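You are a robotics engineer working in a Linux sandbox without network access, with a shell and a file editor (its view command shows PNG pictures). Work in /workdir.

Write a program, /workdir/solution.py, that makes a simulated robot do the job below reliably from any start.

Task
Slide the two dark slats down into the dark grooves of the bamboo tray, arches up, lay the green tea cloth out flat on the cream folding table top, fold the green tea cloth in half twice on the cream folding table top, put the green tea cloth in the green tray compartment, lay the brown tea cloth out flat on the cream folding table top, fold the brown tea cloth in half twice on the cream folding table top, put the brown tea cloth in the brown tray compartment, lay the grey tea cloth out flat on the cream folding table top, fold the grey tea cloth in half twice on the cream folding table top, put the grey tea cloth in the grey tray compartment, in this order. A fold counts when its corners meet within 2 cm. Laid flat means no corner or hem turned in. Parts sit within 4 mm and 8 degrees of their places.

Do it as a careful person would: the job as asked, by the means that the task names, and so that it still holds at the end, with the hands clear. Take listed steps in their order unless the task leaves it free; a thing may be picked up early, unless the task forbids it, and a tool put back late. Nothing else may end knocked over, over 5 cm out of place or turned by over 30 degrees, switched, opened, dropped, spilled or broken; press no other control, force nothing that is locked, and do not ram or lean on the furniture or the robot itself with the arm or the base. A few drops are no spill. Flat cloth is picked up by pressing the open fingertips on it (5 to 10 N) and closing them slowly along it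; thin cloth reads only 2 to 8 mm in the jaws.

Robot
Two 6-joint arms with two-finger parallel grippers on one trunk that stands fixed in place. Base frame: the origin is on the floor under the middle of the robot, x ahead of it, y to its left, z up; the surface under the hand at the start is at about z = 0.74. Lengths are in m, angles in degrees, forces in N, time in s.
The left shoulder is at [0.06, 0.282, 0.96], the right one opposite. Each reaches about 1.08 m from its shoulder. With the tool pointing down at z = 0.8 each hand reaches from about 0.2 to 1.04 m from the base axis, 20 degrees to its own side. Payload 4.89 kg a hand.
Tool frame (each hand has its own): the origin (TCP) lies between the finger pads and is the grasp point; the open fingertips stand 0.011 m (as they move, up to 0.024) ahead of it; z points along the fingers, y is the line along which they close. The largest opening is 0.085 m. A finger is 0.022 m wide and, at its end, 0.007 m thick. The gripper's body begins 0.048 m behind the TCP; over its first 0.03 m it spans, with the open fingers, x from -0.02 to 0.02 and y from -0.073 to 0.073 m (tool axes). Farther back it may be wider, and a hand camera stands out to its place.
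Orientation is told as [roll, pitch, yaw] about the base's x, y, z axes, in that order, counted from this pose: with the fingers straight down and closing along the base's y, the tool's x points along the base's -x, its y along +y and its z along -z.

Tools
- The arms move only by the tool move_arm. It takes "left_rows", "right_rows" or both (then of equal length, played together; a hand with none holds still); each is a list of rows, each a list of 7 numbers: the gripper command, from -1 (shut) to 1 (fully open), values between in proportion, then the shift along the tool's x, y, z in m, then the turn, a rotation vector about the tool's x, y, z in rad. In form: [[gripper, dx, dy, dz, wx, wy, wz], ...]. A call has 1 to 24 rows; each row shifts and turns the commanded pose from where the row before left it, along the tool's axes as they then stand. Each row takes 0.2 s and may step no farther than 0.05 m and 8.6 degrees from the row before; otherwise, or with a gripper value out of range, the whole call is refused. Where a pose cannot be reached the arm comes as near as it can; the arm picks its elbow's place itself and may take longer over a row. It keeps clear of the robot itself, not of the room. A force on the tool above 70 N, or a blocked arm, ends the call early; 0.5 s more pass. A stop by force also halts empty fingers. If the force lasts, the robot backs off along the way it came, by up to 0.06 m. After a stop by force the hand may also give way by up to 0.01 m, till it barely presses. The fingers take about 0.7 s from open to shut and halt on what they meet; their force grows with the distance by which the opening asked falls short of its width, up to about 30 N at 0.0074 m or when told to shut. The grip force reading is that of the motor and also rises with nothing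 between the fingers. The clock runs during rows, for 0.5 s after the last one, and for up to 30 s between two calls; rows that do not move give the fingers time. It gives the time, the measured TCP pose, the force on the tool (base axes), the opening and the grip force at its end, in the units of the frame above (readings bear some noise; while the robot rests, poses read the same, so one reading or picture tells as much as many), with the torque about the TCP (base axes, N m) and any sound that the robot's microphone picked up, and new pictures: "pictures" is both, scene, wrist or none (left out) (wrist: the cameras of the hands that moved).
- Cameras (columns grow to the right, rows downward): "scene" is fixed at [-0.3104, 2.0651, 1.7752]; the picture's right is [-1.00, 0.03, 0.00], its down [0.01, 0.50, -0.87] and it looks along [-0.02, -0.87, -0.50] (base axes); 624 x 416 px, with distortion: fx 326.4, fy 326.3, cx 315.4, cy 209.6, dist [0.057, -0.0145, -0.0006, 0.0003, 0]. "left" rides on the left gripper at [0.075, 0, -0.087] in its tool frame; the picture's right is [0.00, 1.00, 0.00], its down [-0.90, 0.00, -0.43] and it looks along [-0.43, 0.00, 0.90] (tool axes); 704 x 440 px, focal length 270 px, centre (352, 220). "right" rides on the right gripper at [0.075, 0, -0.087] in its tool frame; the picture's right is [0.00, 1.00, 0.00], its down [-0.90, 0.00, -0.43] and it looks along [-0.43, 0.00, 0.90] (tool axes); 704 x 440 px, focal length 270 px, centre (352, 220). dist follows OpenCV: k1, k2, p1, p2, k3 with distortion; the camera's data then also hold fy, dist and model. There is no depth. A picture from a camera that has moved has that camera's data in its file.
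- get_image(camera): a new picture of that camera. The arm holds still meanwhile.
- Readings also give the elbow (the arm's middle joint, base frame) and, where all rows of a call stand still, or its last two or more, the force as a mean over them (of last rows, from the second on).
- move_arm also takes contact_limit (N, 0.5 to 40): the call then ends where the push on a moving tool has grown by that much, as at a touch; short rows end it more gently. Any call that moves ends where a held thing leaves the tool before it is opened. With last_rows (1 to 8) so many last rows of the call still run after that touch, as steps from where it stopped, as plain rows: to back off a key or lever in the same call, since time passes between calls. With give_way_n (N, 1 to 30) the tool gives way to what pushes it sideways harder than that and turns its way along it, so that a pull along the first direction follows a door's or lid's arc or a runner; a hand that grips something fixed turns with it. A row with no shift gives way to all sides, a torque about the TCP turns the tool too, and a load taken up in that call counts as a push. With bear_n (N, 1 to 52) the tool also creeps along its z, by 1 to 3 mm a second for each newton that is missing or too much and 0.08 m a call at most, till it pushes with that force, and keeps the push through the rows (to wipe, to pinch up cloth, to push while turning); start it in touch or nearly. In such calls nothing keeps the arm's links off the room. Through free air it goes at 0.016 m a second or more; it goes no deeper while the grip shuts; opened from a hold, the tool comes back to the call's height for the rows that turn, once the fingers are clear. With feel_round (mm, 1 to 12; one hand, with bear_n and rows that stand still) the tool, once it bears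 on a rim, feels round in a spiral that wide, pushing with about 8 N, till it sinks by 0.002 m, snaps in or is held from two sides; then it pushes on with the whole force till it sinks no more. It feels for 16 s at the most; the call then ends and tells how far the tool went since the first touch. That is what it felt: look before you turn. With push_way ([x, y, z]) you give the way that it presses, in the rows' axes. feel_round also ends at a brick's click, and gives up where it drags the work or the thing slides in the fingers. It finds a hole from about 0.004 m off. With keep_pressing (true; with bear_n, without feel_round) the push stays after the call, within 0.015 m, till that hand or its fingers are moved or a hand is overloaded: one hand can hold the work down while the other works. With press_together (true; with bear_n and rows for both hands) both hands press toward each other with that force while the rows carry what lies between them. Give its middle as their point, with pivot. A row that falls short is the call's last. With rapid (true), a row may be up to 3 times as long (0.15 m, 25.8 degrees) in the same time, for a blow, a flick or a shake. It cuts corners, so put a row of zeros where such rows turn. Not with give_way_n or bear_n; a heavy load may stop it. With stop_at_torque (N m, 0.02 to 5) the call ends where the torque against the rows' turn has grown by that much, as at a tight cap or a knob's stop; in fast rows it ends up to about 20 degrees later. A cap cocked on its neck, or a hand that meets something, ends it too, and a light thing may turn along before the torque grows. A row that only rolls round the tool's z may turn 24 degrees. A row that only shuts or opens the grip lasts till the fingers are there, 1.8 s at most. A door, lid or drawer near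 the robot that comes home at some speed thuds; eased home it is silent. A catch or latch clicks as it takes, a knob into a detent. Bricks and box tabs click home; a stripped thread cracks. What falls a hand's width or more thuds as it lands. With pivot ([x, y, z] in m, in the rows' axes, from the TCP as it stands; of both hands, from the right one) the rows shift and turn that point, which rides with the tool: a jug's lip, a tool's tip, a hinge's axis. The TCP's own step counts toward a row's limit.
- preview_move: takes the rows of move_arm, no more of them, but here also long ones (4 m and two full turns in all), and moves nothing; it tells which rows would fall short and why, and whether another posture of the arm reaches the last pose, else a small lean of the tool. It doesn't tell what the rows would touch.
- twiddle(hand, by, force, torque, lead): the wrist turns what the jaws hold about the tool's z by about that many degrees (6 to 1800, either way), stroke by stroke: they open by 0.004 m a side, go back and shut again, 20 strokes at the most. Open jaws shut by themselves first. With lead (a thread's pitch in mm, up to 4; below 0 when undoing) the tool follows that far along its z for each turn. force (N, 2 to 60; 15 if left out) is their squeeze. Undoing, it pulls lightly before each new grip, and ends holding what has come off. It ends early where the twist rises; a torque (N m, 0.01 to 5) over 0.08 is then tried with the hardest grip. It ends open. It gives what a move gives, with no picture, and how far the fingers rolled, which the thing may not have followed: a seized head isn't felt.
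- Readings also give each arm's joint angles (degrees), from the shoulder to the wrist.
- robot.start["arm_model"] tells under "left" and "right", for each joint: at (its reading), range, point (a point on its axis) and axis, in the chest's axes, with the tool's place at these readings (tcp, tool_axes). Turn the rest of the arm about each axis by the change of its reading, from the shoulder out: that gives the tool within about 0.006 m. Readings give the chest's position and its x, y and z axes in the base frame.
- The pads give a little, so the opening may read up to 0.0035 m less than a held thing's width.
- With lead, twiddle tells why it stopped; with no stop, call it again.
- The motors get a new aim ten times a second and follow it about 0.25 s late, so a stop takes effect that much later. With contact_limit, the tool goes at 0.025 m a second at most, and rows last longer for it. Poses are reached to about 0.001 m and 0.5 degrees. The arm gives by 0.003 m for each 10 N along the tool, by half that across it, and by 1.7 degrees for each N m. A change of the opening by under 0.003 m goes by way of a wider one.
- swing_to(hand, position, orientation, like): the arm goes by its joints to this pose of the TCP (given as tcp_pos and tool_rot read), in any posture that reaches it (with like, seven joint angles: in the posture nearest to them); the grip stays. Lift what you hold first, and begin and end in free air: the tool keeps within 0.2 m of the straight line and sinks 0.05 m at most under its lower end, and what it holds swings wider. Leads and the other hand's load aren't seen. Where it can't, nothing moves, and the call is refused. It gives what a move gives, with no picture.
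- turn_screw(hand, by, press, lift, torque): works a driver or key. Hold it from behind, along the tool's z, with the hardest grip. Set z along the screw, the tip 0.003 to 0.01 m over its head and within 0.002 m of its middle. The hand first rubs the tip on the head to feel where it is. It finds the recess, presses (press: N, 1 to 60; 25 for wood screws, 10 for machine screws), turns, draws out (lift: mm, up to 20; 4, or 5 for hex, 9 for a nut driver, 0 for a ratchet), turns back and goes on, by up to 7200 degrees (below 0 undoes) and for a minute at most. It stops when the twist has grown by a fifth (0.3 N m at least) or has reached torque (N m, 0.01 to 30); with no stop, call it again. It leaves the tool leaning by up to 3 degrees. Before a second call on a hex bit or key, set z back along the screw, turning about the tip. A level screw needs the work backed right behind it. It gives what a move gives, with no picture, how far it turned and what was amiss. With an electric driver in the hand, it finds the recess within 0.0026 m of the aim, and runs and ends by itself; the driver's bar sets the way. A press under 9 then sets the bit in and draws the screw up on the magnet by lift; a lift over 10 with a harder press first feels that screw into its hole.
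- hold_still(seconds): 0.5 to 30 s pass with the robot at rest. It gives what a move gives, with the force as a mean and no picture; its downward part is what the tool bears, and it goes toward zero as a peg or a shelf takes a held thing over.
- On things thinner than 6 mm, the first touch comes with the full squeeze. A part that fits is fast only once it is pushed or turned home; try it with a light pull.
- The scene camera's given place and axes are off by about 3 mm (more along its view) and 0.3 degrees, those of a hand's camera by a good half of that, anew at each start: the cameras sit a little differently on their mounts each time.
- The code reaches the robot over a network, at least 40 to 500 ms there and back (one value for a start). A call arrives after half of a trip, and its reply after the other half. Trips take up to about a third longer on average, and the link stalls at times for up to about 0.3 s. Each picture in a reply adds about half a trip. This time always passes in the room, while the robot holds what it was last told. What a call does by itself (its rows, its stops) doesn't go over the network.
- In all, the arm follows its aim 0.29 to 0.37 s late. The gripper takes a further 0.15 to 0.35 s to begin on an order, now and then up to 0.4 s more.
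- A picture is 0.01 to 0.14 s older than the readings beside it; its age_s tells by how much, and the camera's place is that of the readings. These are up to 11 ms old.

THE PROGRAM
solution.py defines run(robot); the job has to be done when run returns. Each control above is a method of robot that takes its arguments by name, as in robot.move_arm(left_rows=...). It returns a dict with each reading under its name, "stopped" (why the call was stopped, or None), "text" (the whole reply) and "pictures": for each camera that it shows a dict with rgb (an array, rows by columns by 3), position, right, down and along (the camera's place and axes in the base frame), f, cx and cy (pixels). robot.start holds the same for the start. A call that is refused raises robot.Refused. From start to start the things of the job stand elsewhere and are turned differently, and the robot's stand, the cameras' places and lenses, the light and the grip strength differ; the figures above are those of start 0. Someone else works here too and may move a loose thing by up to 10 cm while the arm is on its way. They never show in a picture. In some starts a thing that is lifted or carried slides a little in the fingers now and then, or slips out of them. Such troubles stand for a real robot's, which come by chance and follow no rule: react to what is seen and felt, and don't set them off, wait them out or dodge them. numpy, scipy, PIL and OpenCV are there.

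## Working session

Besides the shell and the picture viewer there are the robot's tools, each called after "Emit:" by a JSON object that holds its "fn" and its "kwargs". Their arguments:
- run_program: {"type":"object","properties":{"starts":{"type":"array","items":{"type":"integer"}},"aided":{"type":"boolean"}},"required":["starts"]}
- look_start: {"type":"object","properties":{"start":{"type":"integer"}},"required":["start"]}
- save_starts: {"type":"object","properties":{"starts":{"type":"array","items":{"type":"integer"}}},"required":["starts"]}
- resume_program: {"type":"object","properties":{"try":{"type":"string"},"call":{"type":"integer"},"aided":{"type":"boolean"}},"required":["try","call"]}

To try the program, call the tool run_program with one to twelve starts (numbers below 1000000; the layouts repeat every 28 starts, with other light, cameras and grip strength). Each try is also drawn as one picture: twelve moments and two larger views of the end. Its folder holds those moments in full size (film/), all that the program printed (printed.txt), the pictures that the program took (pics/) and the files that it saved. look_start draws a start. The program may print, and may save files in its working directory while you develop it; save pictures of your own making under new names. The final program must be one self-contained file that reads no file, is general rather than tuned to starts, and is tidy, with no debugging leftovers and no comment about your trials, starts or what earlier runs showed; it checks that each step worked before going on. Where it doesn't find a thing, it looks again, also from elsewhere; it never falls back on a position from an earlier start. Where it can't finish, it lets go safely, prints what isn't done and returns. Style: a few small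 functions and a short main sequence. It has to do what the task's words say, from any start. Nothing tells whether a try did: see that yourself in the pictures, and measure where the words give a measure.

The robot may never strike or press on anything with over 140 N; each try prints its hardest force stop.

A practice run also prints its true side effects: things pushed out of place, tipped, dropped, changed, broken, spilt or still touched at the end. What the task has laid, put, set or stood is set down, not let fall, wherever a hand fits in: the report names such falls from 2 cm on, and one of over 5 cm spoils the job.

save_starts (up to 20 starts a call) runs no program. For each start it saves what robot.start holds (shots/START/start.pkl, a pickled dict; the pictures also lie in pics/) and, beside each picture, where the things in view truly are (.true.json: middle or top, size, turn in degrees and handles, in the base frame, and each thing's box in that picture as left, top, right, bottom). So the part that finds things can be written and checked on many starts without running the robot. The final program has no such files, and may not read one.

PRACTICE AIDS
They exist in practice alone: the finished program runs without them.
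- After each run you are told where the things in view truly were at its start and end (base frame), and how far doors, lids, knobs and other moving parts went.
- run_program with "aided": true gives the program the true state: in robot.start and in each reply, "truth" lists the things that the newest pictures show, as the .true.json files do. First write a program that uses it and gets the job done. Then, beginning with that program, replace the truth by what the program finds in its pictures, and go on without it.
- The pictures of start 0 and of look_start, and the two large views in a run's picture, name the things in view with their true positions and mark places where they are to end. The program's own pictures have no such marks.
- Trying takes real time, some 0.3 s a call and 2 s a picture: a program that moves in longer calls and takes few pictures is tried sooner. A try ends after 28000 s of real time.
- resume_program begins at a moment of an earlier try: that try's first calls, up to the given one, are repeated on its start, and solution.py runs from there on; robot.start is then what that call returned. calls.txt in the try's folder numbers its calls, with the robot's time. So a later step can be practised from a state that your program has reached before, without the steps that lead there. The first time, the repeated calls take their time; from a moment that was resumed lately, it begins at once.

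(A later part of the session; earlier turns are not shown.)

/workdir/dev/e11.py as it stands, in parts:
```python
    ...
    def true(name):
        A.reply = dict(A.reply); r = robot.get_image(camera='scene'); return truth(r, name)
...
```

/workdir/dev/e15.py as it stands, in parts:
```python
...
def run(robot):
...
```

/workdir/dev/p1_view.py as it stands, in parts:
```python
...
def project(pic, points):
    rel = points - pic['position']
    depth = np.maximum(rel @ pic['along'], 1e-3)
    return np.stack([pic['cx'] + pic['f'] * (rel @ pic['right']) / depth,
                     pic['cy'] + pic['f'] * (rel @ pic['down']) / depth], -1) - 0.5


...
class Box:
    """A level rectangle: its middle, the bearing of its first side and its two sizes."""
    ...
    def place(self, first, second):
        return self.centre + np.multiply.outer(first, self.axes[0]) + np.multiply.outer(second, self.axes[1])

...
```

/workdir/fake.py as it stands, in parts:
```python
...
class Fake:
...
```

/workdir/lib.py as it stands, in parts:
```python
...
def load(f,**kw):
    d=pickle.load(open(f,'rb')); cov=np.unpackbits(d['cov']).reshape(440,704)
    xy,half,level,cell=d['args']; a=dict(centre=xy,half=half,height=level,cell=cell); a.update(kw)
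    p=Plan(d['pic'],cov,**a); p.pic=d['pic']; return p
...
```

```bash
cd /workdir; cat dev/p4_cloth.py
```

```text
# ---------------------------------------------------------------- handling cloth

PINCH = 0.035                       # the opening with which cloth is pinched up
INSET = 0.007                       # of the fingertips from its edge
HOLDING = 0.0012                    # the least opening with cloth in the jaws
HANG = 0.36                         # the height at which a cloth held by a corner is off the table
RANDOM = np.random.default_rng(0)


def clear_of(box, height, hand, p, gap):
    middles, radii = balls(hand, p, gap)
    aside = np.linalg.norm(np.maximum(0, np.abs(box.local(middles[:, :2])) - box.size / 2), axis=1)
    above = middles[:, 2] - TABLE_Z
    return np.all((np.hypot(aside, np.maximum(0, above - height)) > radii + 0.002) & (above > radii - 0.004))


def tilted(xy, yaw, tilt):
    """The pose in which both fingertips touch the table at xy, leaning that far along their width."""
    edge = 0.011 * np.sign(tilt) * min(1, abs(tilt) / 10)
    return pose(xy + edge * np.cos(np.radians(tilt)) * heading(yaw), edge * np.sin(np.radians(tilt)), yaw,
                tilt * heading(yaw))


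def table_pose(scene, hand, xy, yaw):
    """The most upright pose with that yaw whose two fingertips touch the table at xy, or None."""
    outward = np.sign(heading(yaw) @ (xy - SHOULDER[hand][:2]))
    for tilt in outward * np.arange(0, 40, 3):
        p = tilted(xy, yaw, tilt)
        if reaches(hand, raised(p, 0.01)):
            return p if all(clear_of(box, 0.04, hand, p, PINCH + 0.006) for box in (scene.basket, scene.shelf)) else None


def table_poses(scene, hand, place, ridge):
    """(cost, pose) for each way round in which the hand can pinch up a ridge of nearly that bearing."""
    found = []
    for yaw in wrap(ridge, 180) + np.array([-180, 0, 180]):
        options = [(np.inf, None)]
        for turn in sorted(range(-60, 61, 10), key=abs):
            p = table_pose(scene, hand, place(yaw + turn), yaw + turn) if abs(turn) / 2 < options[-1][0] else None
            if p is not None and abs(turn) / 2 + np.hypot(*p[4:]) < options[-1][0]:
                options.append((abs(turn) / 2 + np.hypot(*p[4:]), p))
        found += options[1:][-1:]
    return found


def tip_poses(scene, hand, cloth, tip, ridge):
    return table_poses(scene, hand, lambda yaw: cloth.pinch_place(tip.xy, yaw + 90, PINCH, INSET), ridge)


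def holding(arms, hands):
    return [hand for hand in hands if arms.width(hand) > HOLDING]


def press(arms, gaps, slides, force):
    """Keeps the fingertips pressed on the table while they open or shut and slide by these steps."""
    paths = {hand: [arms.aim[hand] + np.r_[step, 0, 0.1 * (k % 2), 0, 0] for k, step in enumerate(steps)]
             for hand, steps in slides.items()}
    arms.play(paths, dict.fromkeys(paths, gaps), bear_n=force)


def approach(arms, goals, gap):
    arms.travel(goals, dict.fromkeys(goals, gap), clear=0.07)
    arms.move({hand: [raised(p, 0.025), raised(p, 0.004)] for hand, p in goals.items()}, step=0.03)


def give(goals, hand):
    """The way in which a closing hand yields towards the other one, so that the cloth between them isn't stretched."""
    line = unit(np.mean([p[:2] for p in goals.values()], 0) - goals[hand][:2])
    return line * abs(line @ heading(goals[hand][3] + 90))


def nip(arms, yields, gap, force):
    """Presses the open fingertips down, closes them slowly and lifts a little; each hand yields by a share of its stroke."""
    gaps = np.r_[[gap] * 4, np.linspace(gap, 0, int(gap / 0.004)), 0, 0]
    press(arms, gaps, {hand: np.outer(gap - np.r_[gap, gap, gaps[:-2]], way) for hand, way in yields.items()}, force)
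    arms.move({hand: [raised(arms.aim[hand], 0.025)] for hand in yields}, rest=1)
    log('pinch', {h: round(arms.width(h) * 1000, 1) for h in yields})  #dbg


def pinch(arms, goals, inward=None, gap=PINCH, force=7):
    """Pinches the cloth up at these poses, if need be again and farther inward; gives the hands that then hold it."""
    approach(arms, goals, gap)
    empty = list(goals)
    for retry in range(3):
        if retry:
            arms.play({hand: [arms.aim[hand]] * 3 for hand in empty}, dict.fromkeys(empty, gap))
            deeper = {hand: 0.004 * retry * heading(inward[hand]) if inward else (0, 0) for hand in empty}
            arms.move({hand: [shifted(goals[hand], deeper[hand], height) for height in (0.02, 0.004)] for hand in empty})
        nip(arms, {hand: 0.3 * give(goals, hand) for hand in empty}, gap, min(10, force + 1.5 * retry))
        empty = [hand for hand in goals if arms.width(hand) <= HOLDING]
        if not empty:
            break
    return holding(arms, goals)


def lay_path(end, way, length, run=0.):
    """The slope along which hanging cloth is lowered, so that it trails behind the hand and is dragged by run."""
    slope = [(length + 0.025 + run, length + 0.02), (length - 0.01 + 0.3 * run, length - 0.02),
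             (0.48 * length, 0.52 * length), (0.025, 0.04), (-0.004, 0.018), (0, 0.004)]
    return [shifted(end, -back * way, height) for back, height in slope]


def lay(arms, paths):
    if any(np.linalg.norm(in_reach(hand, path[0])[:3] - arms.aim[hand][:3]) > 0.03 for hand, path in paths.items()):
        if not arms.move({hand: path[:1] for hand, path in paths.items()}):
            return False
    return arms.move(paths, step=0.03)


def let_go(arms, hands, gap=0.035):
    arms.play({hand: [raised(arms.aim[hand], 0.002)] * 4 for hand in hands}, dict.fromkeys(hands, gap))


def smooth_out(arms, hands):
    """Opens the fingers along the cloth, which spreads what they had pinched up."""
    gaps = np.r_[0, 0, 0, np.linspace(0, PINCH + 0.008, 7)[1:], [PINCH + 0.008] * 2]
    held = {hand: arms.aim[hand] for hand in hands}
    press(arms, gaps, {hand: np.outer(np.r_[0, 0, gaps[:-2]] / -2, give(held, hand)) for hand in hands}, 2.5)


def hang(arms, scene, hand, inward=None):
    """Lifts the cloth till it hangs free from that hand; gives the path for laying it out towards the front."""
    here, way = arms.aim[hand], scene.spot.angle + 75
    end = pose(scene.spot.place(0.04, 0.1), 0.002, here[3] if inward is None else here[3] + way + 180 - inward)
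    azimuth = arm_plane(hand, end)[0]
    end[3] = azimuth + wrap(end[3] - azimuth)
    path = lay_path(end, heading(way), HANG - 0.04)
    path[0] = raised(path[0], 0.04)
    arms.move({hand: [pose(here, HANG, here[3], here[4:]), path[0]]})
    return path


def drag(arms, hand, path):
    """Lays the hanging cloth out along the path; gives a list with the held corner's place and score."""
    laid = lay(arms, {hand: path})
    let_go(arms, [hand])
    return [(path[-1], 1.)] if laid else []


def put_down(arms, scene):
    """Lowers whatever the hands still hold on to the free part of the table."""
    hands = [hand for hand in holding(arms, SHOULDER) if arms.gap[hand] == 0]
    if len(hands) == 1:
        arms.travel({hand: scene.park[hand] for hand in SHOULDER if hand not in hands})
        return drag(arms, hands[0], hang(arms, scene, hands[0]))
    if hands:
        ends = laid_poses(scene, arms.aim, 0)
        swing(arms, {hand: raised(p, 0.15) for hand, p in ends.items()}, 0.02)
        arms.move({hand: [raised(p, 0.012)] for hand, p in ends.items()})
        let_go(arms, hands)
    return []


def laid_poses(scene, held, sense):
    """Where the two hands end if they lay the cloth down towards the table's front (1) or its back (-1)."""
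    span, turn = dist(*held.values()), scene.spot.angle - wrap(bearing(held['left'] - held['right']) - 90) - 90
    return {hand: pose(scene.spot.place(along - 0.085, sense * (SIDE / 2 - 0.02)), 0.001, held[hand][3] + turn)
            for hand, along in (('right', 0), ('left', span))}


def swing(arms, ends, height):
    """Takes the two hands up and over to their poses, keeping the distance between them."""
    held = dict(arms.aim)
    span, angle = dist(*held.values()), bearing(held['left'] - held['right'])
    turn = wrap(bearing(ends['left'] - ends['right']) - angle)
    ways = {hand: [raised(p, height)] for hand, p in held.items()}
    for share in np.linspace(0.25, 1, 4):
        right, left = (ways[hand][0] + share * (ends[hand] - ways[hand][0]) for hand in ('right', 'left'))
        left[:2] = right[:2] + span * heading(angle + share * turn)
        ways['right'].append(right)
        ways['left'].append(left)
    return arms.move(ways)


def over_edge(scene, path):
    """The path with a start from which the cloth's lower hem is drawn over the table's front edge."""
    out = scene.table.size[1] / 2 + 0.035 - scene.table.local(path[-1][:2])[1]
    way = scene.table.axes[1]
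    return [shifted(path[-1], back * way, height) for back, height in
            ((out, SIDE), (out, SIDE - 0.11), (0.13, 0.11))] + path[-3:]


def spread(arms, scene, sense):
    """With the cloth in both hands: lifts it, pulls its upper edge taut and lays it down."""
    way, along = sense * scene.spot.axes[1], scene.spot.axes[0]
    ends = laid_poses(scene, arms.aim, sense)
    log('sense', sense, [round(wrap(p[3] - scene.spot.angle, 180)) for p in ends.values()])  #dbg
    if not swing(arms, {hand: shifted(end, -0.24 * way, SIDE + 0.01) for hand, end in ends.items()}, 0.16):
        return None
    span = dist(*arms.aim.values())
    if (arms.force('right') - arms.force('left'))[:2] @ along < 4:
        arms.move({'left': [shifted(arms.aim['left'], (0.33 - span) * along)], 'right': [arms.aim['right']]},
                  step=0.005, contact_limit=2.5)
    if len(holding(arms, SHOULDER)) < 2:
        return None
    span = dist(arms.where('left'), arms.where('right')) - 0.008
    log('span', span)  #dbg
    ends['left'][:2] = ends['right'][:2] + span * along
    paths = {hand: lay_path(end, way, SIDE - 0.02, 0.06) for hand, end in ends.items()}
    if sense < 0 and span < SIDE - 0.01:
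        paths = {hand: over_edge(scene, path) for hand, path in paths.items()}
    if not lay(arms, paths):
        return None
    smooth_out(arms, ends)
    return ends


def look_at_cloth(arms, scene, xy=None, height=0.46):
    xy = scene.spot.place(0.025, -0.03) if xy is None else xy
    for _ in range(2):
        plan = look(arms, 'left', xy, height, scene.spot.angle - 180, 0.3, others={'right': scene.park['right']})
        free = (scene.table.holds(plan.xy, -0.004) & (scene.basket.local(plan.xy)[..., 0] < -BASKET[0] / 2 - 0.004)
                & (scene.shelf.local(plan.xy)[..., 0] > scene.shelf.size[0] / 2 + 0.004))
        cloth = Cloth(plan, plan.dyed(scene.colour) & free & ~plan.tint('blue'))
        pickle.dump({k: vars(getattr(scene, k)) for k in ('table', 'basket', 'spot', 'shelf')} | {'colour': scene.colour}, open(plan.name + '.scene', 'wb'))  #dbg
        draw(plan.name, cloth); log(plan.name, 'area', cloth.area / SIDE ** 2)  #dbg
        if cloth.outline is None or plan.seen[grown(cloth.mask, 4)].all():
            break
        xy, height = box_round(cloth.outline, 0).centre + 0.02 * scene.spot.axes[0], 0.52
    return cloth


def pair_worth(cloth, a, b):
    """How sure it is that these two points are neighbouring corners of the cloth."""
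    span, (low, high) = dist(a.xy, b.xy), sorted((a.score, b.score))
    hem = np.clip(2 - cloth.bow(a, b) / 0.012, 0, 1) * np.clip((span - 0.7 * SIDE) / (0.2 * SIDE), 0, 1)
    return (low + (0.5 + hem) * high) * (0.15 < span < SIDE + 0.02)


def hem_points(cloth, corner):
    """Points on the two hems that meet in the tip farthest from that corner, a hand's width from the tip if possible."""
    far = cloth.point(np.argmax(np.linalg.norm(cloth.outline - corner.xy, axis=1)))
    found = [far]
    for way in (1, -1):
        points = [cloth.point((far.index + way * k) % len(cloth.outline)) for k in range(5, 200, 5)]
        straight = list(takewhile(lambda point: cloth.bow(far, point) < 0.008 and dist(point.xy, far.xy) < 0.14, points))
        found += straight[-5:-4]
    return sorted(found, key=lambda point: -dist(point.xy, far.xy))


def pair_poses(scene, cloth, a, b):
    """The two tips by hand, the poses for pinching them up and the sense in which the cloth is then laid; or None."""
    tips = dict(zip(('right', 'left'), (a, b) if (b.xy - a.xy) @ heading(scene.spot.angle + 45) > 0 else (b, a)))
    across = heading(bearing(tips['left'].xy - tips['right'].xy) - 90)
    sense = np.sign((cloth.plan.xy[cloth.mask].mean(0) - tips['right'].xy) @ across)
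    options = []
    for (cost, right), (more, left) in product(*(tip_poses(scene, hand, cloth, tip, bearing(across)) for hand, tip in tips.items())):
        goals = {'right': right, 'left': left}
        ends = laid_poses(scene, goals, sense)
        room = min(room_between(goals, PINCH), room_between(ends, 0.) + 0.01)
        if room > 0.005 and all(abs(p[3] - arm_plane(hand, p)[0]) < 165 for hand, p in ends.items()):
            options.append((cost + more - 200 * min(room, 0.04) + 0.03 * (abs(right[3] - 45) + abs(left[3] + 135)), goals))
    return (tips, min(options, key=lambda option: option[0])[1], sense) if options else None


def choose_pair(scene, cloth, tips, is_cone):
    """pair_poses of the two tips most like neighbouring corners, else of a corner just laid and a hem point."""
    is_open = cloth.area > 0.75 * SIDE ** 2
    options = []
    for a, b in combinations(tips, 2):
        worth = pair_worth(cloth, a, b)
        found = worth > 1 and (is_open or not (a.held and b.held)) and pair_poses(scene, cloth, a, b)
        if found:
            options.append((worth + 0.2 * (found[2] < 0) - 0.5 * (a.held and b.held) + 0.1 * RANDOM.normal(), found))
    best = max(options, key=lambda option: option[0], default=(0, None))
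    log('worth', best[0])  #dbg
    held = [tip for tip in tips if tip.held]
    if is_cone and held and not is_open and not (best[1] and min(tip.score for tip in best[1][0].values()) > 0.5):
        log('CONE')  #dbg
        return next(filter(None, (pair_poses(scene, cloth, held[0], point) for point in hem_points(cloth, held[0]))), best[1])
    return best[1]


def lift_by_one(arms, scene, cloth, tips):
    """Hangs the cloth up by its plainest corner and lays it out; gives what drag gives, or None if none is in reach."""
    for tip in sorted(tips, key=lambda tip: 0.1 * RANDOM.normal() - tip.score + 0.5 * tip.held + tip.angle / 500):
        for hand in ('right', 'left'):
            options = [option for turn in ((90,) if tip.angle < 68 else (45, -45))
                       for option in tip_poses(scene, hand, cloth, tip, tip.inward + turn)]
            if options:
                goal = min(options, key=lambda option: option[0] + 0.03 * abs(option[1][3] - arms.aim[hand][3]))[1]
                draw(cloth.plan.name, cloth, [goal], tips); log('single', hand, tip.score)  #dbg
                if hand == 'right':
                    arms.travel({'left': scene.park['left']})
                if not pinch(arms, {hand: goal}, {hand: tip.inward}):
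                    return []
                return [(place, tip.score) for place, _ in drag(arms, hand, hang(arms, scene, hand, tip.inward))]
    return None


def lift_by_two(arms, scene, tips, goals, sense):
    """Lifts the cloth by two tips and lays it down again; gives where they then lie, each with its score."""
    log('pair', [(round(float(t.score), 2), round(t.angle)) for t in tips.values()], sense)  #dbg
    ends = len(pinch(arms, goals, {hand: tip.inward for hand, tip in tips.items()})) == 2 and spread(arms, scene, sense)
    return [(ends[hand], tips[hand].score) for hand in ends] if ends else put_down(arms, scene)


def edge_poses(scene, places):
    """Poses at these two places, with the fingers closing across the line between them and the cameras outward."""
    angle = bearing(places['left'] - places['right'])
    goals = {hand: table_pose(scene, hand, xy, angle - 180 * (hand == 'left')) for hand, xy in places.items()}
    return None if any(p is None for p in goals.values()) else goals


def pull_straight(arms, scene, cloth, sense):
    """Draws the cloth along by the corners that lie opposite its laid edge, which unrolls what is turned under."""
    box, corners = cloth.corners(scene.spot.angle)
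    pair = (corners[3], corners[2]) if sense > 0 else (corners[0], corners[1])
    goals = edge_poses(scene, {hand: tip.xy + 0.022 * heading(tip.inward) for hand, tip in zip(('right', 'left'), pair)})
    if goals:
        draw(cloth.plan.name, cloth, list(goals.values())); log('pull')  #dbg
        approach(arms, goals, 0.)
        steps = np.r_[0, 0, 0, np.linspace(0, 1, 7)]
        press(arms, 0., {hand: np.outer(steps, box.place(side * 0.003, -sense * 0.04) - box.centre)
                         for hand, side in (('right', -1), ('left', 1))}, 3)


def bad_corners(cloth, angle, slack=0.):
    """The numbers of the corners that are turned in or crumpled, the worst first."""
    box, corners = cloth.corners(angle)
    middle = cloth.plan.xy[cloth.mask].mean(0)
    bad = [k for k, tip in enumerate(corners) if tip.angle > 106 + 6 * slack or dist(tip.xy, middle) < 0.625 * SIDE
           or cloth.corner_fit(tip.xy, tip.inward)[0] < 0.85 - 0.2 * slack]
    return sorted(bad, key=lambda k: dist(corners[k].xy, middle))


def is_flat(cloth, angle, slack):
    box, corners = cloth.corners(angle)
    sides = [dist(corners[k].xy, corners[k - 1].xy) for k in range(4)]
    log('flat?', np.array(sides), np.array([c.angle for c in corners]).round(), box.size, box.angle)  #dbg
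    return (cloth.area > (0.945 - 0.015 * slack) * SIDE ** 2 and min(sides) > SIDE - 0.018 - 0.002 * slack
            and not bad_corners(cloth, angle, slack))


def flatten(arms, scene, laid):
    """Lifts and lays the cloth by ever better points till it lies flat; gives what is then seen of it, or None if it is lost."""
    tries, close_calls, sense = 0, 0, 0
    for _ in range(40):
        cloth = look_at_cloth(arms, scene)
        if cloth.outline is None or laid is None:
            return None
        share = cloth.area / SIDE ** 2
        if is_flat(cloth, scene.spot.angle, min(1, close_calls / 6)):
            return cloth
        check_time(arms)  #dbg
        close_calls += share > 0.9
        if sense and share > 0.82:
            pull_straight(arms, scene, cloth, sense)
            laid, sense = [(shifted(place, -sense * 0.03 * scene.spot.axes[1]), score) for place, score in laid], 0
            continue
        tips = cloth.sharp_points()
        for place, score in laid:
            tip = min(tips, key=lambda tip: dist(tip.xy, place))
            if dist(tip.xy, place) < 0.06:
                tip.held, tip.score = True, max(tip.score, 0.6 * score)
        tries = 0 if share > 0.75 else tries + 1
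        choice = tries <= 3 and choose_pair(scene, cloth, tips, len(laid) == 1)
        if choice:
            draw(cloth.plan.name, cloth, list(choice[1].values()), tips)  #dbg
            laid = lift_by_two(arms, scene, *choice)
            sense = choice[2] if len(laid) == 2 else 0
        else:
            laid, tries, sense = lift_by_one(arms, scene, cloth, tips), 0, 0
    raise Trouble(f'the {scene.colour} cloth does not come to lie flat')
```

```bash
cd /workdir; cat dev/dbg.py dev/e15.py; cat lib.py; cat faketest.py; cat fake.py; cat brief.py; cat pk.py zoom.py
```

```text
import os, re, sys, time, pickle
np.set_printoptions(precision=3, suppress=True, linewidth=200)
_LOG = [None, 0]
def START(): return int(re.search(r'start(\d+)', os.getcwd()).group(1))
def log(*a):
    if _LOG[0] is None: _LOG[0] = open('log.txt', 'w', buffering=1)
    print(*[round(float(x), 3) if isinstance(x, (float, np.floating)) else x for x in a], file=_LOG[0])
def log_call(s, paths, rows, t0, s0):
    s.calls += 1
    m = f"  #{s.calls} t{s.reply['time_s']:.0f} n{len(list(rows.values())[0])} {s.reply['time_s']-s0:.1f}/{time.time()-t0:.0f}s"
    for h in paths:
        w = s.where(h); e = np.round((w[:3] - s.aim[h][:3]) * 1000).astype(int)
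        m += f" {h[0].upper()} {w[0]:.3f} {w[1]:.3f} h{w[2]-TABLE_Z:.3f} y{w[3]:.0f} l{np.hypot(*w[4:]):.0f}" + (f" e{e}" if abs(e).max() > 2 else '') + f" w{s.width(h)*1000:.1f}"
        if np.linalg.norm(s.force(h)) > 2: m += f" F{s.force(h)}"
    n = len(next(iter(paths.values())))
    room = min(room_between({h: paths[h][k] if h in paths else s.aim[h] for h in SHOULDER}, 0.04) for k in range(n))
    if room < 0.0: m += f' ROOM {room:.3f}'
    if s.reply['stopped']: m += ' STOP ' + s.reply['stopped'][11:100]
    log(m)
def keep(tag, **data):
    _LOG[1] += 1
    for v in data.values():
        if isinstance(v, dict) and 'rgb' in v: pass
    pickle.dump(data, open(f'k{_LOG[1]:03d}_{tag}.pkl', 'wb'))
    return f'k{_LOG[1]:03d}_{tag}'
def draw(name, cloth, marks=(), corners=()):
    pl = cloth.plan; im = pl.rgb * (205 / np.percentile(pl.rgb[pl.seen], 88)); im[~pl.seen] *= 0.6
    im = np.ascontiguousarray(np.clip(im, 0, 255).astype(np.uint8)[..., ::-1])
    P = lambda xy: tuple(int(v) for v in np.round((np.array(xy)[:2] - pl.origin) / pl.cell))
    if cloth.outline is not None:
        for p in cloth.outline[::4]: im[P(p)[1], P(p)[0]] = (0, 255, 255)
    for c in corners:
        col = (0, 0, 255) if c.score > 0.45 else (255, 0, 0)
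        cv2.putText(im, f'{min(c.score,.99):.2f}'[1:], P(c.xy + 0.022 * unit(c.xy - cloth.outline.mean(0)) + [-0.014, 0.005]), 0, 0.55, col, 2)
    for m in marks:
        if len(m) == 6:
            c = m[:2] - 0.011 * unit(m[4:]) * min(1, np.hypot(*m[4:]) / 10)
            for sg in (1, -1): q = c + sg * (PINCH / 2 + 0.0035) * heading(m[3] + 90); cv2.line(im, P(q - 0.011 * heading(m[3])), P(q + 0.011 * heading(m[3])), (255, 0, 255), 2)
        else: cv2.circle(im, P(m), 4, (255, 0, 255), 2)
    cv2.imwrite(name + '.jpg', im)
def truth(reply, name): return [x for x in reply['truth'] if x['name'] == name]
SCOOP = 0.5
def side_photo(arms, sq):
    box = box_round(sq.outline, 45)
    p = pose(box.place(0.035, -box.size[1] / 2 - 0.012), 0.022, box.angle + 90, 33 * box.axes[1])
    arms.travel({'right': p}, {'right': OPEN}, clear=0.07); arms.move({'right': [p]}); log(keep('side', pic=arms.picture('right')))
CAP = 1e9
class Cap(Exception): pass
def check_time(arms):
    if arms.reply['time_s'] > CAP: raise Cap()

ORDER = list(range(213, 225))

def run(robot):
    global set_slat, CAP, SCOOP
    A = Arms(robot); sc = Scene(); n = ORDER.index(START()); real = set_slat; count = [0]
    SCOOP = (0.5, 0.5, 0.2)[n % 3]; CAP = 640; log('SCOOP', SCOOP, time.ctime())
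    def tampered(arms, tray, along):
        count[0] += 1; here = arms.aim['right']; h = here[2] - TABLE_Z
        def drop(u, v, yaw, lean):
            p = pose(tray.place(u, v), h, tray.angle + yaw); arms.move({'right': [p]})
            if lean: arms.move({'right': [pose(p, 0.05, p[3], lean * heading(p[3] + 90))]})
            arms.grip(['right'], 0.03); arms.move({'right': [raised(arms.aim['right'], 0.06)]}); log('DROPPED'); return False
        if count[0] == 1:
            if n == 0: return drop(0, 0.02, 0, 0)
            if n == 1: return drop(0, 0.16, 20, 45)
            if n == 2: return drop(0, 0.0, 80, -45)
            if n == 3: return drop(0.004, -0.03, 0, 0)
            if n == 4: return drop(0, 0.15, -30, -45)
            if n == 5: return drop(0, tray.local(here[:2])[1] - 0.008, 0, -30)
            if n == 6: return drop(0, tray.local(here[:2])[1] - 0.008, 0, 30)
            if n == 7: return drop(0, 0.252, 0, 0)
            if n == 8: return drop(0.01, 0.19, 5, 0)
        if count[0] == 2:
            if n == 9: return drop(0, tray.local(here[:2])[1] - 0.008, 0, 0)
            if n == 10: return drop(0, 0.28, 3, 0)
            if n == 11: return drop(0, 0.1, 0, 30)
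        return real(arms, tray, along)
    set_slat = tampered
    find_tray(A, sc)
    try:
        seat_slats(A, sc)
    except Trouble as e:
        print(e); log('SLATFAIL')
    try:
        survey_table(A, sc)
        for colour in COLOURS:
            check_time(A); put_away(A, sc, colour)
    except (Cap, Trouble) as e:
        log('END', repr(e)); print(repr(e))
    put_basket_back(A, sc)
    log(time.ctime())
import glob,pickle,time,sys,os,json
src=''.join(open(f).read() for f in sorted(glob.glob('/workdir/dev/p[0-9]*.py')))
src='\n'.join(l for l in src.split('\n') if '#dbg' not in l)
exec(compile(src,'src','exec'))
np.set_printoptions(precision=3, suppress=True, linewidth=200)
def load(f,**kw):
    d=pickle.load(open(f,'rb')); cov=np.unpackbits(d['cov']).reshape(440,704)
    xy,half,level,cell=d['args']; a=dict(centre=xy,half=half,height=level,cell=cell); a.update(kw)
    p=Plan(d['pic'],cov,**a); p.pic=d['pic']; return p
class Scene: pass
if os.path.exists('/workdir/v/a.jpg'): os.remove('/workdir/v/a.jpg')
def montage(ims,cols,size=None):
    ims=[cv2.resize(np.float32(i),size) if size else i for i in ims]
    while len(ims)%cols: ims.append(ims[0]*0)
    cv2.imwrite('/workdir/v/a.jpg',np.clip(np.vstack([np.hstack(ims[k:k+cols]) for k in range(0,len(ims),cols)])[...,::-1],0,255).astype(np.uint8))
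import sys; sys.path.insert(0,'/workdir')
import fake, solution as S, numpy as np, cv2, os, re
st=int(re.search(r'start(\d+)',os.getcwd()).group(1))
R=fake.Fake(st); T=R.start['truth']; sc0=S.Scene(R.start)
a=S.bearing(sc0.heaps['green']-sc0.heaps['grey'])-90
W={'basket':S.Box(sc0.heaps['brown'],a,S.BASKET),'cloth':None,'sc':None,'n':0}
h=.1225
SH={'kite':[(-.045,-.21),(-.1,-.11),(.045,.12),(.07,-.16)],'tri':[(-h,-h),(-h,h),(h,-h)],'near':[(-h,-h),(-h,h),(.07,h),(h,.07),(h,-h)],'flat':[(-h,-h),(-h,h),(h,h),(h,-h)],
    'half':[(-h,-.04),(-h,.08),(h,.08),(h,-.04)],'quarter':[(-.08,-.04),(-.08,.08),(.04,.08),(.04,-.04)]}
def pic(p):
    im=np.full((440,704,3),160,np.uint8)
    q=lambda B,pts,z:[S.project(p,np.array([[*B.place(*x),z] for x in pts])).astype(np.int32)]
    B=W['basket']; cv2.fillPoly(im,q(B,[(-.0775,-.26),(-.0775,.26),(.0775,.26),(.0775,-.26)],.775),(62,85,112))
    for v,c in((.17,(42,62,48)),(0,(72,49,41)),(-.17,(74,78,87))): cv2.fillPoly(im,q(B,[(-.06,v-.06),(-.06,v+.06),(.06,v+.06),(.06,v-.06)],.76),c)
    if W['cloth']:
        B=W['sc'].spot; m=cv2.fillPoly(np.zeros((440,704),np.uint8),q(B,SH[W['cloth']],.742),1); c=np.zeros_like(im); c[:]={'green':(42,62,48),'brown':(72,49,41),'grey':(74,78,87)}[W['sc'].colour]
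        for v in np.linspace(-.104,.104,5): cv2.fillPoly(c,q(B,[(-.125,v-.002),(-.125,v+.002),(.125,v+.002),(.125,v-.002)],.742),(150,150,150))
        im[m>0]=c[m>0]
    return im
R.pic=pic
def after(name,f):
    g=getattr(S,name)
    def w(*a,**k):
        r=g(*a,**k); W['sc']=a[1]; f(*a); return r
    setattr(S,name,w)
g0=S.find_basket
def fb(A,sc,xy):
    if hasattr(sc,'basket'): W['basket']=sc.basket
    return g0(A,sc,xy)
S.find_basket=fb
after('fetch',lambda *a:W.update(cloth='kite'))
after('lift_by_one',lambda *a:W.update(cloth='kite'))
after('lift_by_two',lambda *a:W.update(cloth={'kite':'tri','tri':'near','near':'flat','flat':'flat'}[W['cloth']]))
after('fold_first',lambda *a:W.update(cloth='half')); after('fold_second',lambda *a:W.update(cloth='quarter'))
after('put_in_tray',lambda *a:W.update(cloth=None))
S.run(R)
"""kinematic stand-in for the robot: checks row limits and code paths offline"""
import pickle,json,sys,os,numpy as np
from scipy.spatial.transform import Rotation as Rot
R0=np.diag([-1.,1,-1])
class Fake:
    class Refused(Exception): pass
    def __init__(s,st,pic=None):
        s.start=pickle.load(open(f'/workdir/shots/{st}/start.pkl','rb')); s.r=dict(s.start); s.pic=pic
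        T={}
        for c in ['scene','left','right']:
            for x in json.load(open(f'/workdir/shots/{st}/pics/000_{c}.true.json'))['things']: T[(x['name'],tuple(x.get('centre',x.get('top'))))]=x
        s.start['truth']=list(T.values())
    def move_arm(s,**k):
        r=dict(s.r)
        for h in('left','right'):
            rows=k.get(h+'_rows')
            if not rows: continue
            assert len(rows)<=24
            p=np.array(r[h+'_tcp_pos']); R=Rot.from_euler('xyz',r[h+'_tool_rot'],degrees=True).as_matrix()@R0
            f=3 if k.get('rapid') else 1
            for w in rows:
                assert np.linalg.norm(w[1:4])<=0.05*f and np.degrees(np.linalg.norm(w[4:]))<=8.6*f and abs(w[0])<=1,w
                p=p+R@w[1:4]; R=R@Rot.from_rotvec(w[4:]).as_matrix()
            r[h+'_tcp_pos']=list(p); r[h+'_tool_rot']=list(Rot.from_matrix(R@R0).as_euler('xyz',degrees=True)); r[h+'_width']=max(0.002,(w[0]+1)*0.0425)
            n=len(rows)
        r['time_s']+=0.2*n+0.9; r['stopped']=None; s.r=r; return r
    def get_image(s,camera):
        import cv2
        p=np.array(s.r[camera+'_tcp_pos']); R=Rot.from_euler('xyz',s.r[camera+'_tool_rot'],degrees=True).as_matrix()@R0
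        pic=dict(position=p+R@[0.075,0,-0.087],right=R@[0,1,0],down=R@[-0.903,0,-0.43],along=R@[-0.43,0,0.903],f=270.5,cx=352,cy=220)
        pic['rgb']=s.pic(pic); return {'pictures':{camera:pic}}
import sys,re
run=sys.argv[1]
for s in sys.argv[2:]:
    out=[]
    for l in open(f'runs/{run}_start{s}/log.txt'):
        l=l.strip()
        if not l or l[0]=='#' or l.startswith(('flat?','basket','heap','sense','Mon','Tue')): continue
        m=re.match(r'k(\d+)_left area (.*)',l)
        if m: out.append(f'|k{int(m[1])} {float(m[2]):.2f}'); continue
        if l.startswith('pair'):
            t=re.findall(r'\(([\d.]+), (\d+)\)',l); out.append('P'+'/'.join(f'{float(a):.1f}' for a,b in t)+('+' if l.endswith(' 1.0') else '-')); continue
        if l.startswith('pinch'):
            out.append(('r' if l[6]!='0' else '')+'w'+'/'.join(re.findall(r': ([-\d.]+)',l))); continue
        if l.startswith('span'): out.append('s'+l[5:]); continue
        out.append(l)
    print('==',s,' '.join(out))
import sys,glob,pickle,numpy as np
from PIL import Image,ImageDraw
cols,w=int(sys.argv[1]),int(sys.argv[2]); h=w*440//704
fs=[f for a in sys.argv[3:] for f in sorted(glob.glob(f'/workdir/runs/{a}*.pkl'))]
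W=Image.new('RGB',(cols*w,(len(fs)+cols-1)//cols*h))
for i,f in enumerate(fs):
    a=pickle.load(open(f,'rb'))['pic']['rgb'].astype(float); a=np.clip(a*215/np.percentile(a,97),0,255).astype(np.uint8)
    im=Image.fromarray(a).resize((w,h),Image.LANCZOS); ImageDraw.Draw(im).text((2,2),f[14:-4],fill=(255,255,0)); W.paste(im,(i%cols*w,i//cols*h))
W.save('/workdir/v/a.jpg',quality=88)
#!/usr/bin/env python3
# zoom.py out cols half px run_start/kNNN ... : table-aligned close maps
import os,sys,glob,pickle,numpy as np,cv2
sys.path.insert(0,'/workdir')
def project(pic, points):
    rel = points - pic['position']; depth = np.maximum(rel @ pic['along'], 1e-3)
    return np.stack([pic['cx'] + pic['f'] * (rel @ pic['right']) / depth, pic['cy'] + pic['f'] * (rel @ pic['down']) / depth], -1) - 0.5
out,cols,half,n=sys.argv[1],int(sys.argv[2]),float(sys.argv[3]),int(sys.argv[4]); ims=[]
for f in sys.argv[5:]:
  for g0 in sorted(glob.glob(f'runs/{f}*.pkl')):
    d=pickle.load(open(g0,'rb')); pic=d['pic']; ax=np.array([[1,1],[-1,1]])/2**.5
    g=np.stack(np.meshgrid(np.linspace(-half,half,n),np.linspace(half,-half,n)),-1)
    c0=np.array(d['xy'] if 'xy' in d else d['args'][0])[:2]
    if os.path.exists(g0[:-4]+'.scene'):
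        import off; cl=off.load(g0)[0]
        if cl.outline is not None: c0=off.S.box_round(cl.outline,45).centre
    xy=c0+g@ax
    im=cv2.remap(pic['rgb'],project(pic,np.dstack([xy,np.full(xy.shape[:2],0.742+d.get('h',0))])).astype(np.float32),None,cv2.INTER_CUBIC)[...,::-1].astype(float)
    im=np.clip(im*215/np.percentile(im,90),0,255).astype(np.uint8).copy()
    for k in np.arange(0,n,0.02*n/2/half): cv2.line(im,(int(k),n-7),(int(k),n),(0,0,255))
    cv2.putText(im,g0[5:-4].replace('_start',' s'),(3,14),0,0.5,(0,255,255),1); ims.append(im)
while len(ims)%cols: ims.append(ims[0]*0)
cv2.imwrite(out,np.vstack([np.hstack(ims[i:i+cols]) for i in range(0,len(ims),cols)]))
```

```bash
cd /workdir; cat > faketest.py <<'E'
import sys; sys.path.insert(0,'/workdir')
import fake, solution as S, numpy as np, cv2, os, re
st=int(sys.argv[1])
R=fake.Fake(st); T=R.start['truth']
tr=[t for t in T if 'tray' in t['name']]
bk=[t for t in T if 'basket' in t['name']][0]
ty=[t for t in T if t['name'].endswith('tray')][0]
tray=S.Box(ty.get('centre',ty.get('top')),45,S.TRAY)
W={'basket':S.Box(bk.get('centre',bk.get('top')),45,S.BASKET),'cloth':None,'sc':None,'n':0,'in':[]}
h=.1225
SH={'kite':[(-.045,-.21),(-.1,-.11),(.045,.12),(.07,-.16)],'tri':[(-h,-h),(-h,h),(h,-h)],'near':[(-h,-h),(-h,h),(.07,h),(h,.07),(h,-h)],'flat':[(-h,-h),(-h,h),(h,h),(h,-h)],
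    'half':[(-h,-.04),(-h,.08),(h,.08),(h,-.04)],'quarter':[(-.08,-.04),(-.08,.08),(.04,.08),(.04,-.04)]}
COL={'green':(42,62,48),'brown':(72,49,41),'grey':(74,78,87)}
front=W['basket'].place(0,0.28)
def pic(p):
    im=np.full((440,704,3),50,np.uint8)
    q=lambda B,pts,z:[S.project(p,np.array([[*B.place(*x),z] for x in pts])).astype(np.int32)]
    rect=lambda a,b,u=0,v=0:[(u-a,v-b),(u-a,v+b),(u+a,v+b),(u+a,v-b)]
    F=S.Box(front,45,(1,1))
    for u in np.arange(-.6,.6,.05):
        for v in np.arange(-.665,0,.05):
            if (np.array([*F.place(u,v),.74])-p['position'])@p['along']>0.1: cv2.fillPoly(im,q(F,rect(.026,.025,u,v),.74),(160,160,160))
    if (np.array([*tray.centre,.74])-p['position'])@p['along']>0.15:
        cv2.fillPoly(im,q(tray,rect(.091,.251),.747),(170,140,87))
        for v,c in((.165,'green'),(0,'brown'),(-.165,'grey')):
            cv2.fillPoly(im,q(tray,rect(.0725,.0675,0,v),.747),COL[c])
            if c in W['in']:
                for k in(-.04,.012): cv2.fillPoly(im,q(tray,rect(.06,.002,0,v+k),.747),(150,150,150))
    B=W['basket']; cv2.fillPoly(im,q(B,rect(.0775,.26),.775),(62,85,112))
    for v,c in((.17,'green'),(0,'brown'),(-.17,'grey')):
        if c not in W['in'] and not (W['cloth'] and W['sc'].colour==c): cv2.fillPoly(im,q(B,rect(.06,.06,0,v),.76),COL[c])
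    if W['cloth']:
        B=W['sc'].spot; m=cv2.fillPoly(np.zeros((440,704),np.uint8),q(B,SH[W['cloth']],.742),1); c=np.zeros_like(im); c[:]=COL[W['sc'].colour]
        for v in np.linspace(-.104,.104,5): cv2.fillPoly(c,q(B,rect(.125,.002,0,v),.742),(150,150,150))
        im[m>0]=c[m>0]
    return im
R.pic=pic
def after(name,f):
    g=getattr(S,name)
    def w(*a,**k):
        r=g(*a,**k); W['sc']=a[1]; f(*a); return r
    setattr(S,name,w)
g0=S.find_basket
def fb(A,sc,xy):
    if sc.basket: W['basket']=sc.basket
    return g0(A,sc,xy)
S.find_basket=fb
after('fetch',lambda *a:W.update(cloth='kite'))
after('lift_by_one',lambda *a:W.update(cloth='kite'))
after('lift_by_two',lambda *a:W.update(cloth={'kite':'tri','tri':'near','near':'flat','flat':'flat'}[W['cloth']]))
after('double',lambda *a:W.update(cloth={'flat':'half','half':'quarter'}[W['cloth']]))
after('put_in_tray',lambda *a:(W.update(cloth=None),W['in'].append(a[1].colour)))
S.seat_slats=lambda *a:None
w0=R.move_arm
def mv(**k):
    r=w0(**k)
    if W['cloth']=='quarter' and r['right_width']<0.003: r['right_width']=0.003
    return r
R.move_arm=mv
S.run(R)
E
mkdir -p /tmp/f/000_start213; cd /tmp/f/000_start213; rm -f *; python3 - <<'E'
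import json
for x in json.load(open('/workdir/shots/3/pics/000_scene.true.json'))['things']: print(x)
E
time python3 /workdir/faketest.py 3; grep -v '^  #' log.txt | cut -c1-160 | head -70
```

```text
{'name': 'bamboo tray', 'centre': [0.628, -0.225, 0.756], 'size': [0.182, 0.502, 0.032], 'yaw': 45.0, 'tilt': 0, 'foot_top_z': [0.74, 0.772], 'box': [150, 154, 211, 195]}
{'name': 'dark slat', 'centre': [0.448, -0.021, 0.761], 'size': [0.168, 0.005, 0.042], 'yaw': -135.0, 'tilt': 0, 'foot_top_z': [0.74, 0.782], 'box': [188, 183, 211, 197]}
{'name': 'dark slat', 'centre': [0.412, 0.01, 0.765], 'size': [0.168, 0.005, 0.042], 'yaw': -135.0, 'tilt': 0, 'foot_top_z': [0.744, 0.786], 'box': [192, 185, 215, 199]}
{'name': 'green tea cloth', 'centre': [0.734, 0.107, 0.758], 'corners': [[0.732, -0.001, 0.749], [0.837, 0.1, 0.745], [0.741, 0.212, 0.745], [0.633, 0.118, 0.754]], 'top_z': 0.789, 'box': [135, 192, 165, 212]}
{'name': 'cream folding table top', 'top': [0.957, 0.188, 0.74], 'size': [1.259, 0.69], 'yaw': -135.0}
{'name': 'green tray compartment', 'top': [0.745, -0.341, 0.747], 'size': [0.16, 0.16], 'yaw': 45.0}
{'name': 'brown tea cloth', 'centre': [0.847, -0.025, 0.758], 'corners': [[0.843, -0.126, 0.756], [0.953, -0.03, 0.745], [0.852, 0.085, 0.745], [0.735, -0.004, 0.745]], 'top_z': 0.784, 'box': [124, 181, 153, 202]}
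{'name': 'brown tray compartment', 'top': [0.628, -0.225, 0.747], 'size': [0.16, 0.16], 'yaw': 45.0}
{'name': 'grey tea cloth', 'centre': [0.961, -0.15, 0.761], 'corners': [[0.963, -0.246, 0.753], [1.058, -0.166, 0.745], [0.969, -0.048, 0.745], [0.89, -0.104, 0.747]], 'top_z': 0.79, 'box': [114, 171, 140, 190]}
{'name': 'grey tray compartment', 'top': [0.51, -0.109, 0.747], 'size': [0.16, 0.16], 'yaw': 45.0}Traceback (most recent call last):
  File "/workdir/faketest.py", line 6, in <module>
    bk=[t for t in T if 'basket' in t['name']][0]
       ~~~~~~~~~~~~~~~~~~~~~~~~~~~~~~~~~~~~~~~^^^
IndexError: list index out of range

real	0m1.934s
user	0m1.342s
sys	0m0.346s
grep: log.txt: No such file or directory
```

```bash
cd /workdir; sed -i "s/^bk=.*/bk=[t for t in T if t['name']=='brown tea cloth'][0]/" faketest.py; cd /tmp/f/000_start213; rm -f *; time python3 /workdir/faketest.py 3; grep -v '^  #' log.txt | cut -c1-160 | head -70
```

```text
Cap()
SCOOP 0.5 Tue Dec 22 01:42:45 2026
k003_left basket [-0.192  0.059] 45.0 [0.155 0.519]
k004_left basket [-0.192  0.058] 45.0 [0.156 0.519]
k005_left basket [-0.265  0.066] 45.37 [0.155 0.52 ]
k006_left basket [-0.264  0.067] 45.37 [0.155 0.52 ]
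k007_right fetch green 0.002 [0.061 0.112]
pinch {'right': 2.0}
k008_left basket [0.12  0.066] 45.37 [0.154 0.52 ]
k009_left area 0.503
flat? [0.333 0.004 0.275 0.126] [ 47.  37. 111. 102.] [0.164 0.316] 50.247
worth 0
CONE
pair [(0.0, 168), (0.6, 37)] -1.0
pinch {'right': 2.0, 'left': 2.0}
sense -1.0 [89, 89]
span 0.322
k010_left area 0.5
flat? [0.063 0.185 0.341 0.22 ] [178.  34.  47. 171.] [0.172 0.341] 90.352
worth 1.798
pair [(1.0, 88), (0.22, 46)] -1.0
pinch {'right': 2.0, 'left': 2.0}
sense -1.0 [-86, -86]
span 0.322
k011_left area 0.977
flat? [0.243 0.236 0.203 0.243] [ 88. 174.  92.  88.] [0.246 0.247] 45.339
pull
k012_left area 0.977
flat? [0.243 0.236 0.203 0.243] [ 88. 174.  92.  88.] [0.246 0.247] 45.339
worth 2.678
pair [(1.0, 88), (1.0, 88)] -1.0
pinch {'right': 2.0, 'left': 2.0}
sense -1.0 [-87, -87]
span 0.322
k013_left area 1.0
flat? [0.243 0.243 0.243 0.243] [88. 88. 92. 88.] [0.246 0.247] 45.331
FLAT 178.0
pinch {'right': 2.0, 'left': 2.0}
k014_left area 0.492
rect? [246. 122.] [117. 243. 117. 244.] 45 0.986
room 14 [np.True_, np.True_]
pinch {'right': 2.0, 'left': 2.0}
k015_left area 0.24
rect? [121. 120.] [116. 119. 117. 120.] 45 0.991
FOLDED True True 222.4
k016_side
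pinch {'right': 3.0}
k017_right tray 2 [ 626.505 -224.324] 44.943
k017_right intray 1524 0.922 0
PLACED 253.5
k018_left basket [-0.265  0.066] 45.37 [0.155 0.52 ]
k019_right fetch brown 0.0 [-0.061 -0.063]
pinch {'right': 2.0}
k020_left basket [0.12  0.066] 45.37 [0.154 0.52 ]
k021_left area 0.503
flat? [0.333 0.004 0.275 0.126] [ 47.  37. 111. 102.] [0.164 0.316] 50.247
worth 0
CONE
pair [(0.0, 168), (0.6, 37)] -1.0
pinch {'right': 2.0, 'left': 2.0}
sense -1.0 [89, 89]
span 0.322
k022_left area 0.5
flat? [0.17  0.075 0.341 0.22 ] [178.  37.  47. 171.] [0.172 0.341] 90.352
worth 1.96
pair [(1.0, 88), (0.23, 46)] -1.0
pinch {'right': 2.0, 'left': 2.0}
sense -1.0 [-86, -86]
span 0.322
k023_left area 0.977
flat? [0.243 0.236 0.203 0.243] [ 88. 174.  92.  88.] [0.246 0.247] 45.37Traceback (most recent call last):
  File "/workdir/faketest.py", line 60, in <module>
    S.run(R)
    ~~~~~^^^
  File "/workdir/solution.py", line 1479, in run
    put_basket_back(A, sc)
    ~~~~~~~~~~~~~~~^^^^^^^
  File "/workdir/solution.py", line 1388, in put_basket_back
    slide_basket(arms, scene, scene.home, 1, 0.1)
    ~~~~~~~~~~~~^^^^^^^^^^^^^^^^^^^^^^^^^^^^^^^^^
  File "/workdir/solution.py", line 703, in slide_basket
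    plan = find_basket(arms, scene, scene.basket.centre)
  File "/workdir/faketest.py", line 46, in fb
    return g0(A,sc,xy)
  File "/workdir/solution.py", line 684, in find_basket
    raise Trouble('the basket is not to be seen')
solution.Trouble: the basket is not to be seen

real	0m36.168s
user	0m33.186s
sys	0m2.273s
```

```bash
cd /tmp/f/000_start213; tail -22 log.txt | cut -c1-200
```

```text
  #306 t643 n8 2.5/0s L 0.915 0.241 h0.110 y-45 l0 w20.0
  #307 t645 n5 1.9/0s L 0.915 0.241 h0.019 y-45 l0 w20.0
  #308 t646 n1 1.1/0s L 0.915 0.241 h0.019 y-45 l0 w2.0
  #309 t650 n16 4.1/0s L 0.645 -0.034 h0.019 y-45 l0 w2.0
  #310 t652 n1 1.1/0s L 0.645 -0.034 h0.019 y-45 l0 w20.0
  #311 t653 n3 1.5/0s L 0.645 -0.034 h0.110 y-45 l0 w20.0
  #312 t656 n8 2.5/0s L 0.716 -0.083 h0.338 y-135 l10 w85.0
k037_left basket [-0.265  0.066] 45.37 [0.155 0.52 ]
  #314 t658 n8 2.5/0s L 0.772 0.053 h0.110 y-45 l0 w20.0
  #315 t660 n5 1.9/0s L 0.772 0.053 h0.019 y-45 l0 w20.0
  #316 t661 n1 1.1/0s L 0.772 0.053 h0.019 y-45 l0 w2.0
  #317 t663 n3 1.5/0s L 0.830 0.100 h0.019 y-45 l0 w2.0
  #318 t664 n1 1.1/0s L 0.830 0.100 h0.019 y-45 l0 w20.0
  #319 t665 n3 1.5/0s L 0.830 0.100 h0.110 y-45 l0 w20.0
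  #320 t668 n8 2.5/0s L 0.758 -0.031 h0.338 y-135 l10 w85.0
k038_left basket [-0.192 -0.082] 45.0 [0.156 0.238]
  #322 t669 n3 1.5/0s L 0.743 -0.049 h0.338 y-135 l10 w85.0
k039_left basket [-0.192 -0.083] 45.0 [0.155 0.237]
  #324 t671 n3 1.5/0s L 0.743 -0.049 h0.338 y-135 l10 w85.0
k040_left basket [-0.192 -0.082] 45.0 [0.155 0.239]
  #326 t672 n3 1.5/0s L 0.743 -0.049 h0.338 y-135 l10 w85.0
k041_left basket [-0.192 -0.083] 45.0 [0.155 0.237]
```

```bash
cd /workdir; cat off.py | head -30; python3 - <<'E'
exec(open('/workdir/lib.py').read())
ims=[]
for f in ['0/k013','5/k015','3/k017','7/k016','8/k012','10/k016','11/k014','14/k015','18/k017']:
    g=glob.glob(f'runs/014_start{f}*.pkl')[0]
    d=pickle.load(open(g,'rb')); print(g,list(d), d.get('args'))
E
```

```text
"""offline helpers"""
import sys,glob,pickle,types,numpy as np,cv2,time,os
sys.path.insert(0,'/workdir')
import solution as S
def mk(d): return S.Box(d['centre'],d['angle'],d['size'])
def plan_of(f):
    d=pickle.load(open(f,'rb')); pic=d['pic']; cov=np.unpackbits(d['cov']).reshape(pic['rgb'].shape[:2])
    p=S.Plan(pic,cov,*d.get('args',(d.get('xy'),0.3))); p.name='/tmp/o/x'; return p,d
def load(f):
    plan,d=plan_of(f)
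    if 'table' not in d: d=pickle.load(open(f[:-4]+'.scene','rb'))
    sc=types.SimpleNamespace(**{k:mk(d[k]) for k in ('table','basket','spot','shelf') if k in d}); sc.colour=d.get('colour')
    if 'shelf' in d: free=sc.table.holds(plan.xy,-0.004)&(sc.basket.local(plan.xy)[...,0]<-S.BASKET[0]/2-0.004)&(sc.shelf.local(plan.xy)[...,0]>sc.shelf.size[0]/2+0.004)
    else: free=sc.table.holds(plan.xy,-0.004)&(sc.basket.local(plan.xy)[...,0]>sc.basket.size[0]/2)
    return S.Cloth(plan,plan.dyed(sc.colour or guess(plan,free))&free&~plan.tint('blue')),sc
def guess(plan,free):
    m=S.blob((plan.dark>0.55)&free&plan.seen,3,3); h=np.median(plan.hue[m],0)
    return min(('green','brown','grey'),key=lambda c:np.linalg.norm(h-S.TINTS[c]))
def montage(w=250,cols=8,crop=None,out='/workdir/v/a.jpg'):
    from PIL import Image,ImageDraw
    fs=sorted(glob.glob('/tmp/o/*.jpg')); W=Image.new('RGB',(cols*w,(len(fs)+cols-1)//cols*w))
    for i,f in enumerate(fs):
        im=Image.open(f); im=(im.crop(crop) if crop else im).resize((w,w),Image.LANCZOS); ImageDraw.Draw(im).text((2,2),f[7:-4],fill=(255,255,0)); W.paste(im,(i%cols*w,i//cols*w))
    W.save(out,quality=88)
def fresh(): os.makedirs('/tmp/o',exist_ok=True); os.system('rm -f /tmp/o/*')
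runs/014_start0/k013_right.pkl ['pic', 'cov', 'args'] (array([ 0.534, -0.112]), 0.15, 0.012, 0.001)
runs/014_start5/k015_right.pkl ['pic', 'cov', 'args'] (array([ 0.566, -0.091]), 0.15, 0.012, 0.001)
runs/014_start3/k017_right.pkl ['pic', 'cov', 'args'] (array([ 0.745, -0.341]), 0.15, 0.012, 0.001)
runs/014_start7/k016_right.pkl ['pic', 'cov', 'args'] (array([ 0.516, -0.106]), 0.15, 0.012, 0.001)
runs/014_start8/k012_right.pkl ['pic', 'cov', 'args'] (array([ 0.649, -0.233]), 0.15, 0.012, 0.001)
runs/014_start10/k016_right.pkl ['pic', 'cov', 'args'] (array([ 0.633, -0.227]), 0.15, 0.012, 0.001)
runs/014_start11/k014_right.pkl ['pic', 'cov', 'args'] (array([ 0.591, -0.171]), 0.15, 0.012, 0.001)
runs/014_start14/k015_right.pkl ['pic', 'cov', 'args'] (array([ 0.732, -0.24 ]), 0.15, 0.012, 0.001)
runs/014_start18/k017_right.pkl ['pic', 'cov', 'args'] (array([ 0.732, -0.31 ]), 0.15, 0.012, 0.001)
```

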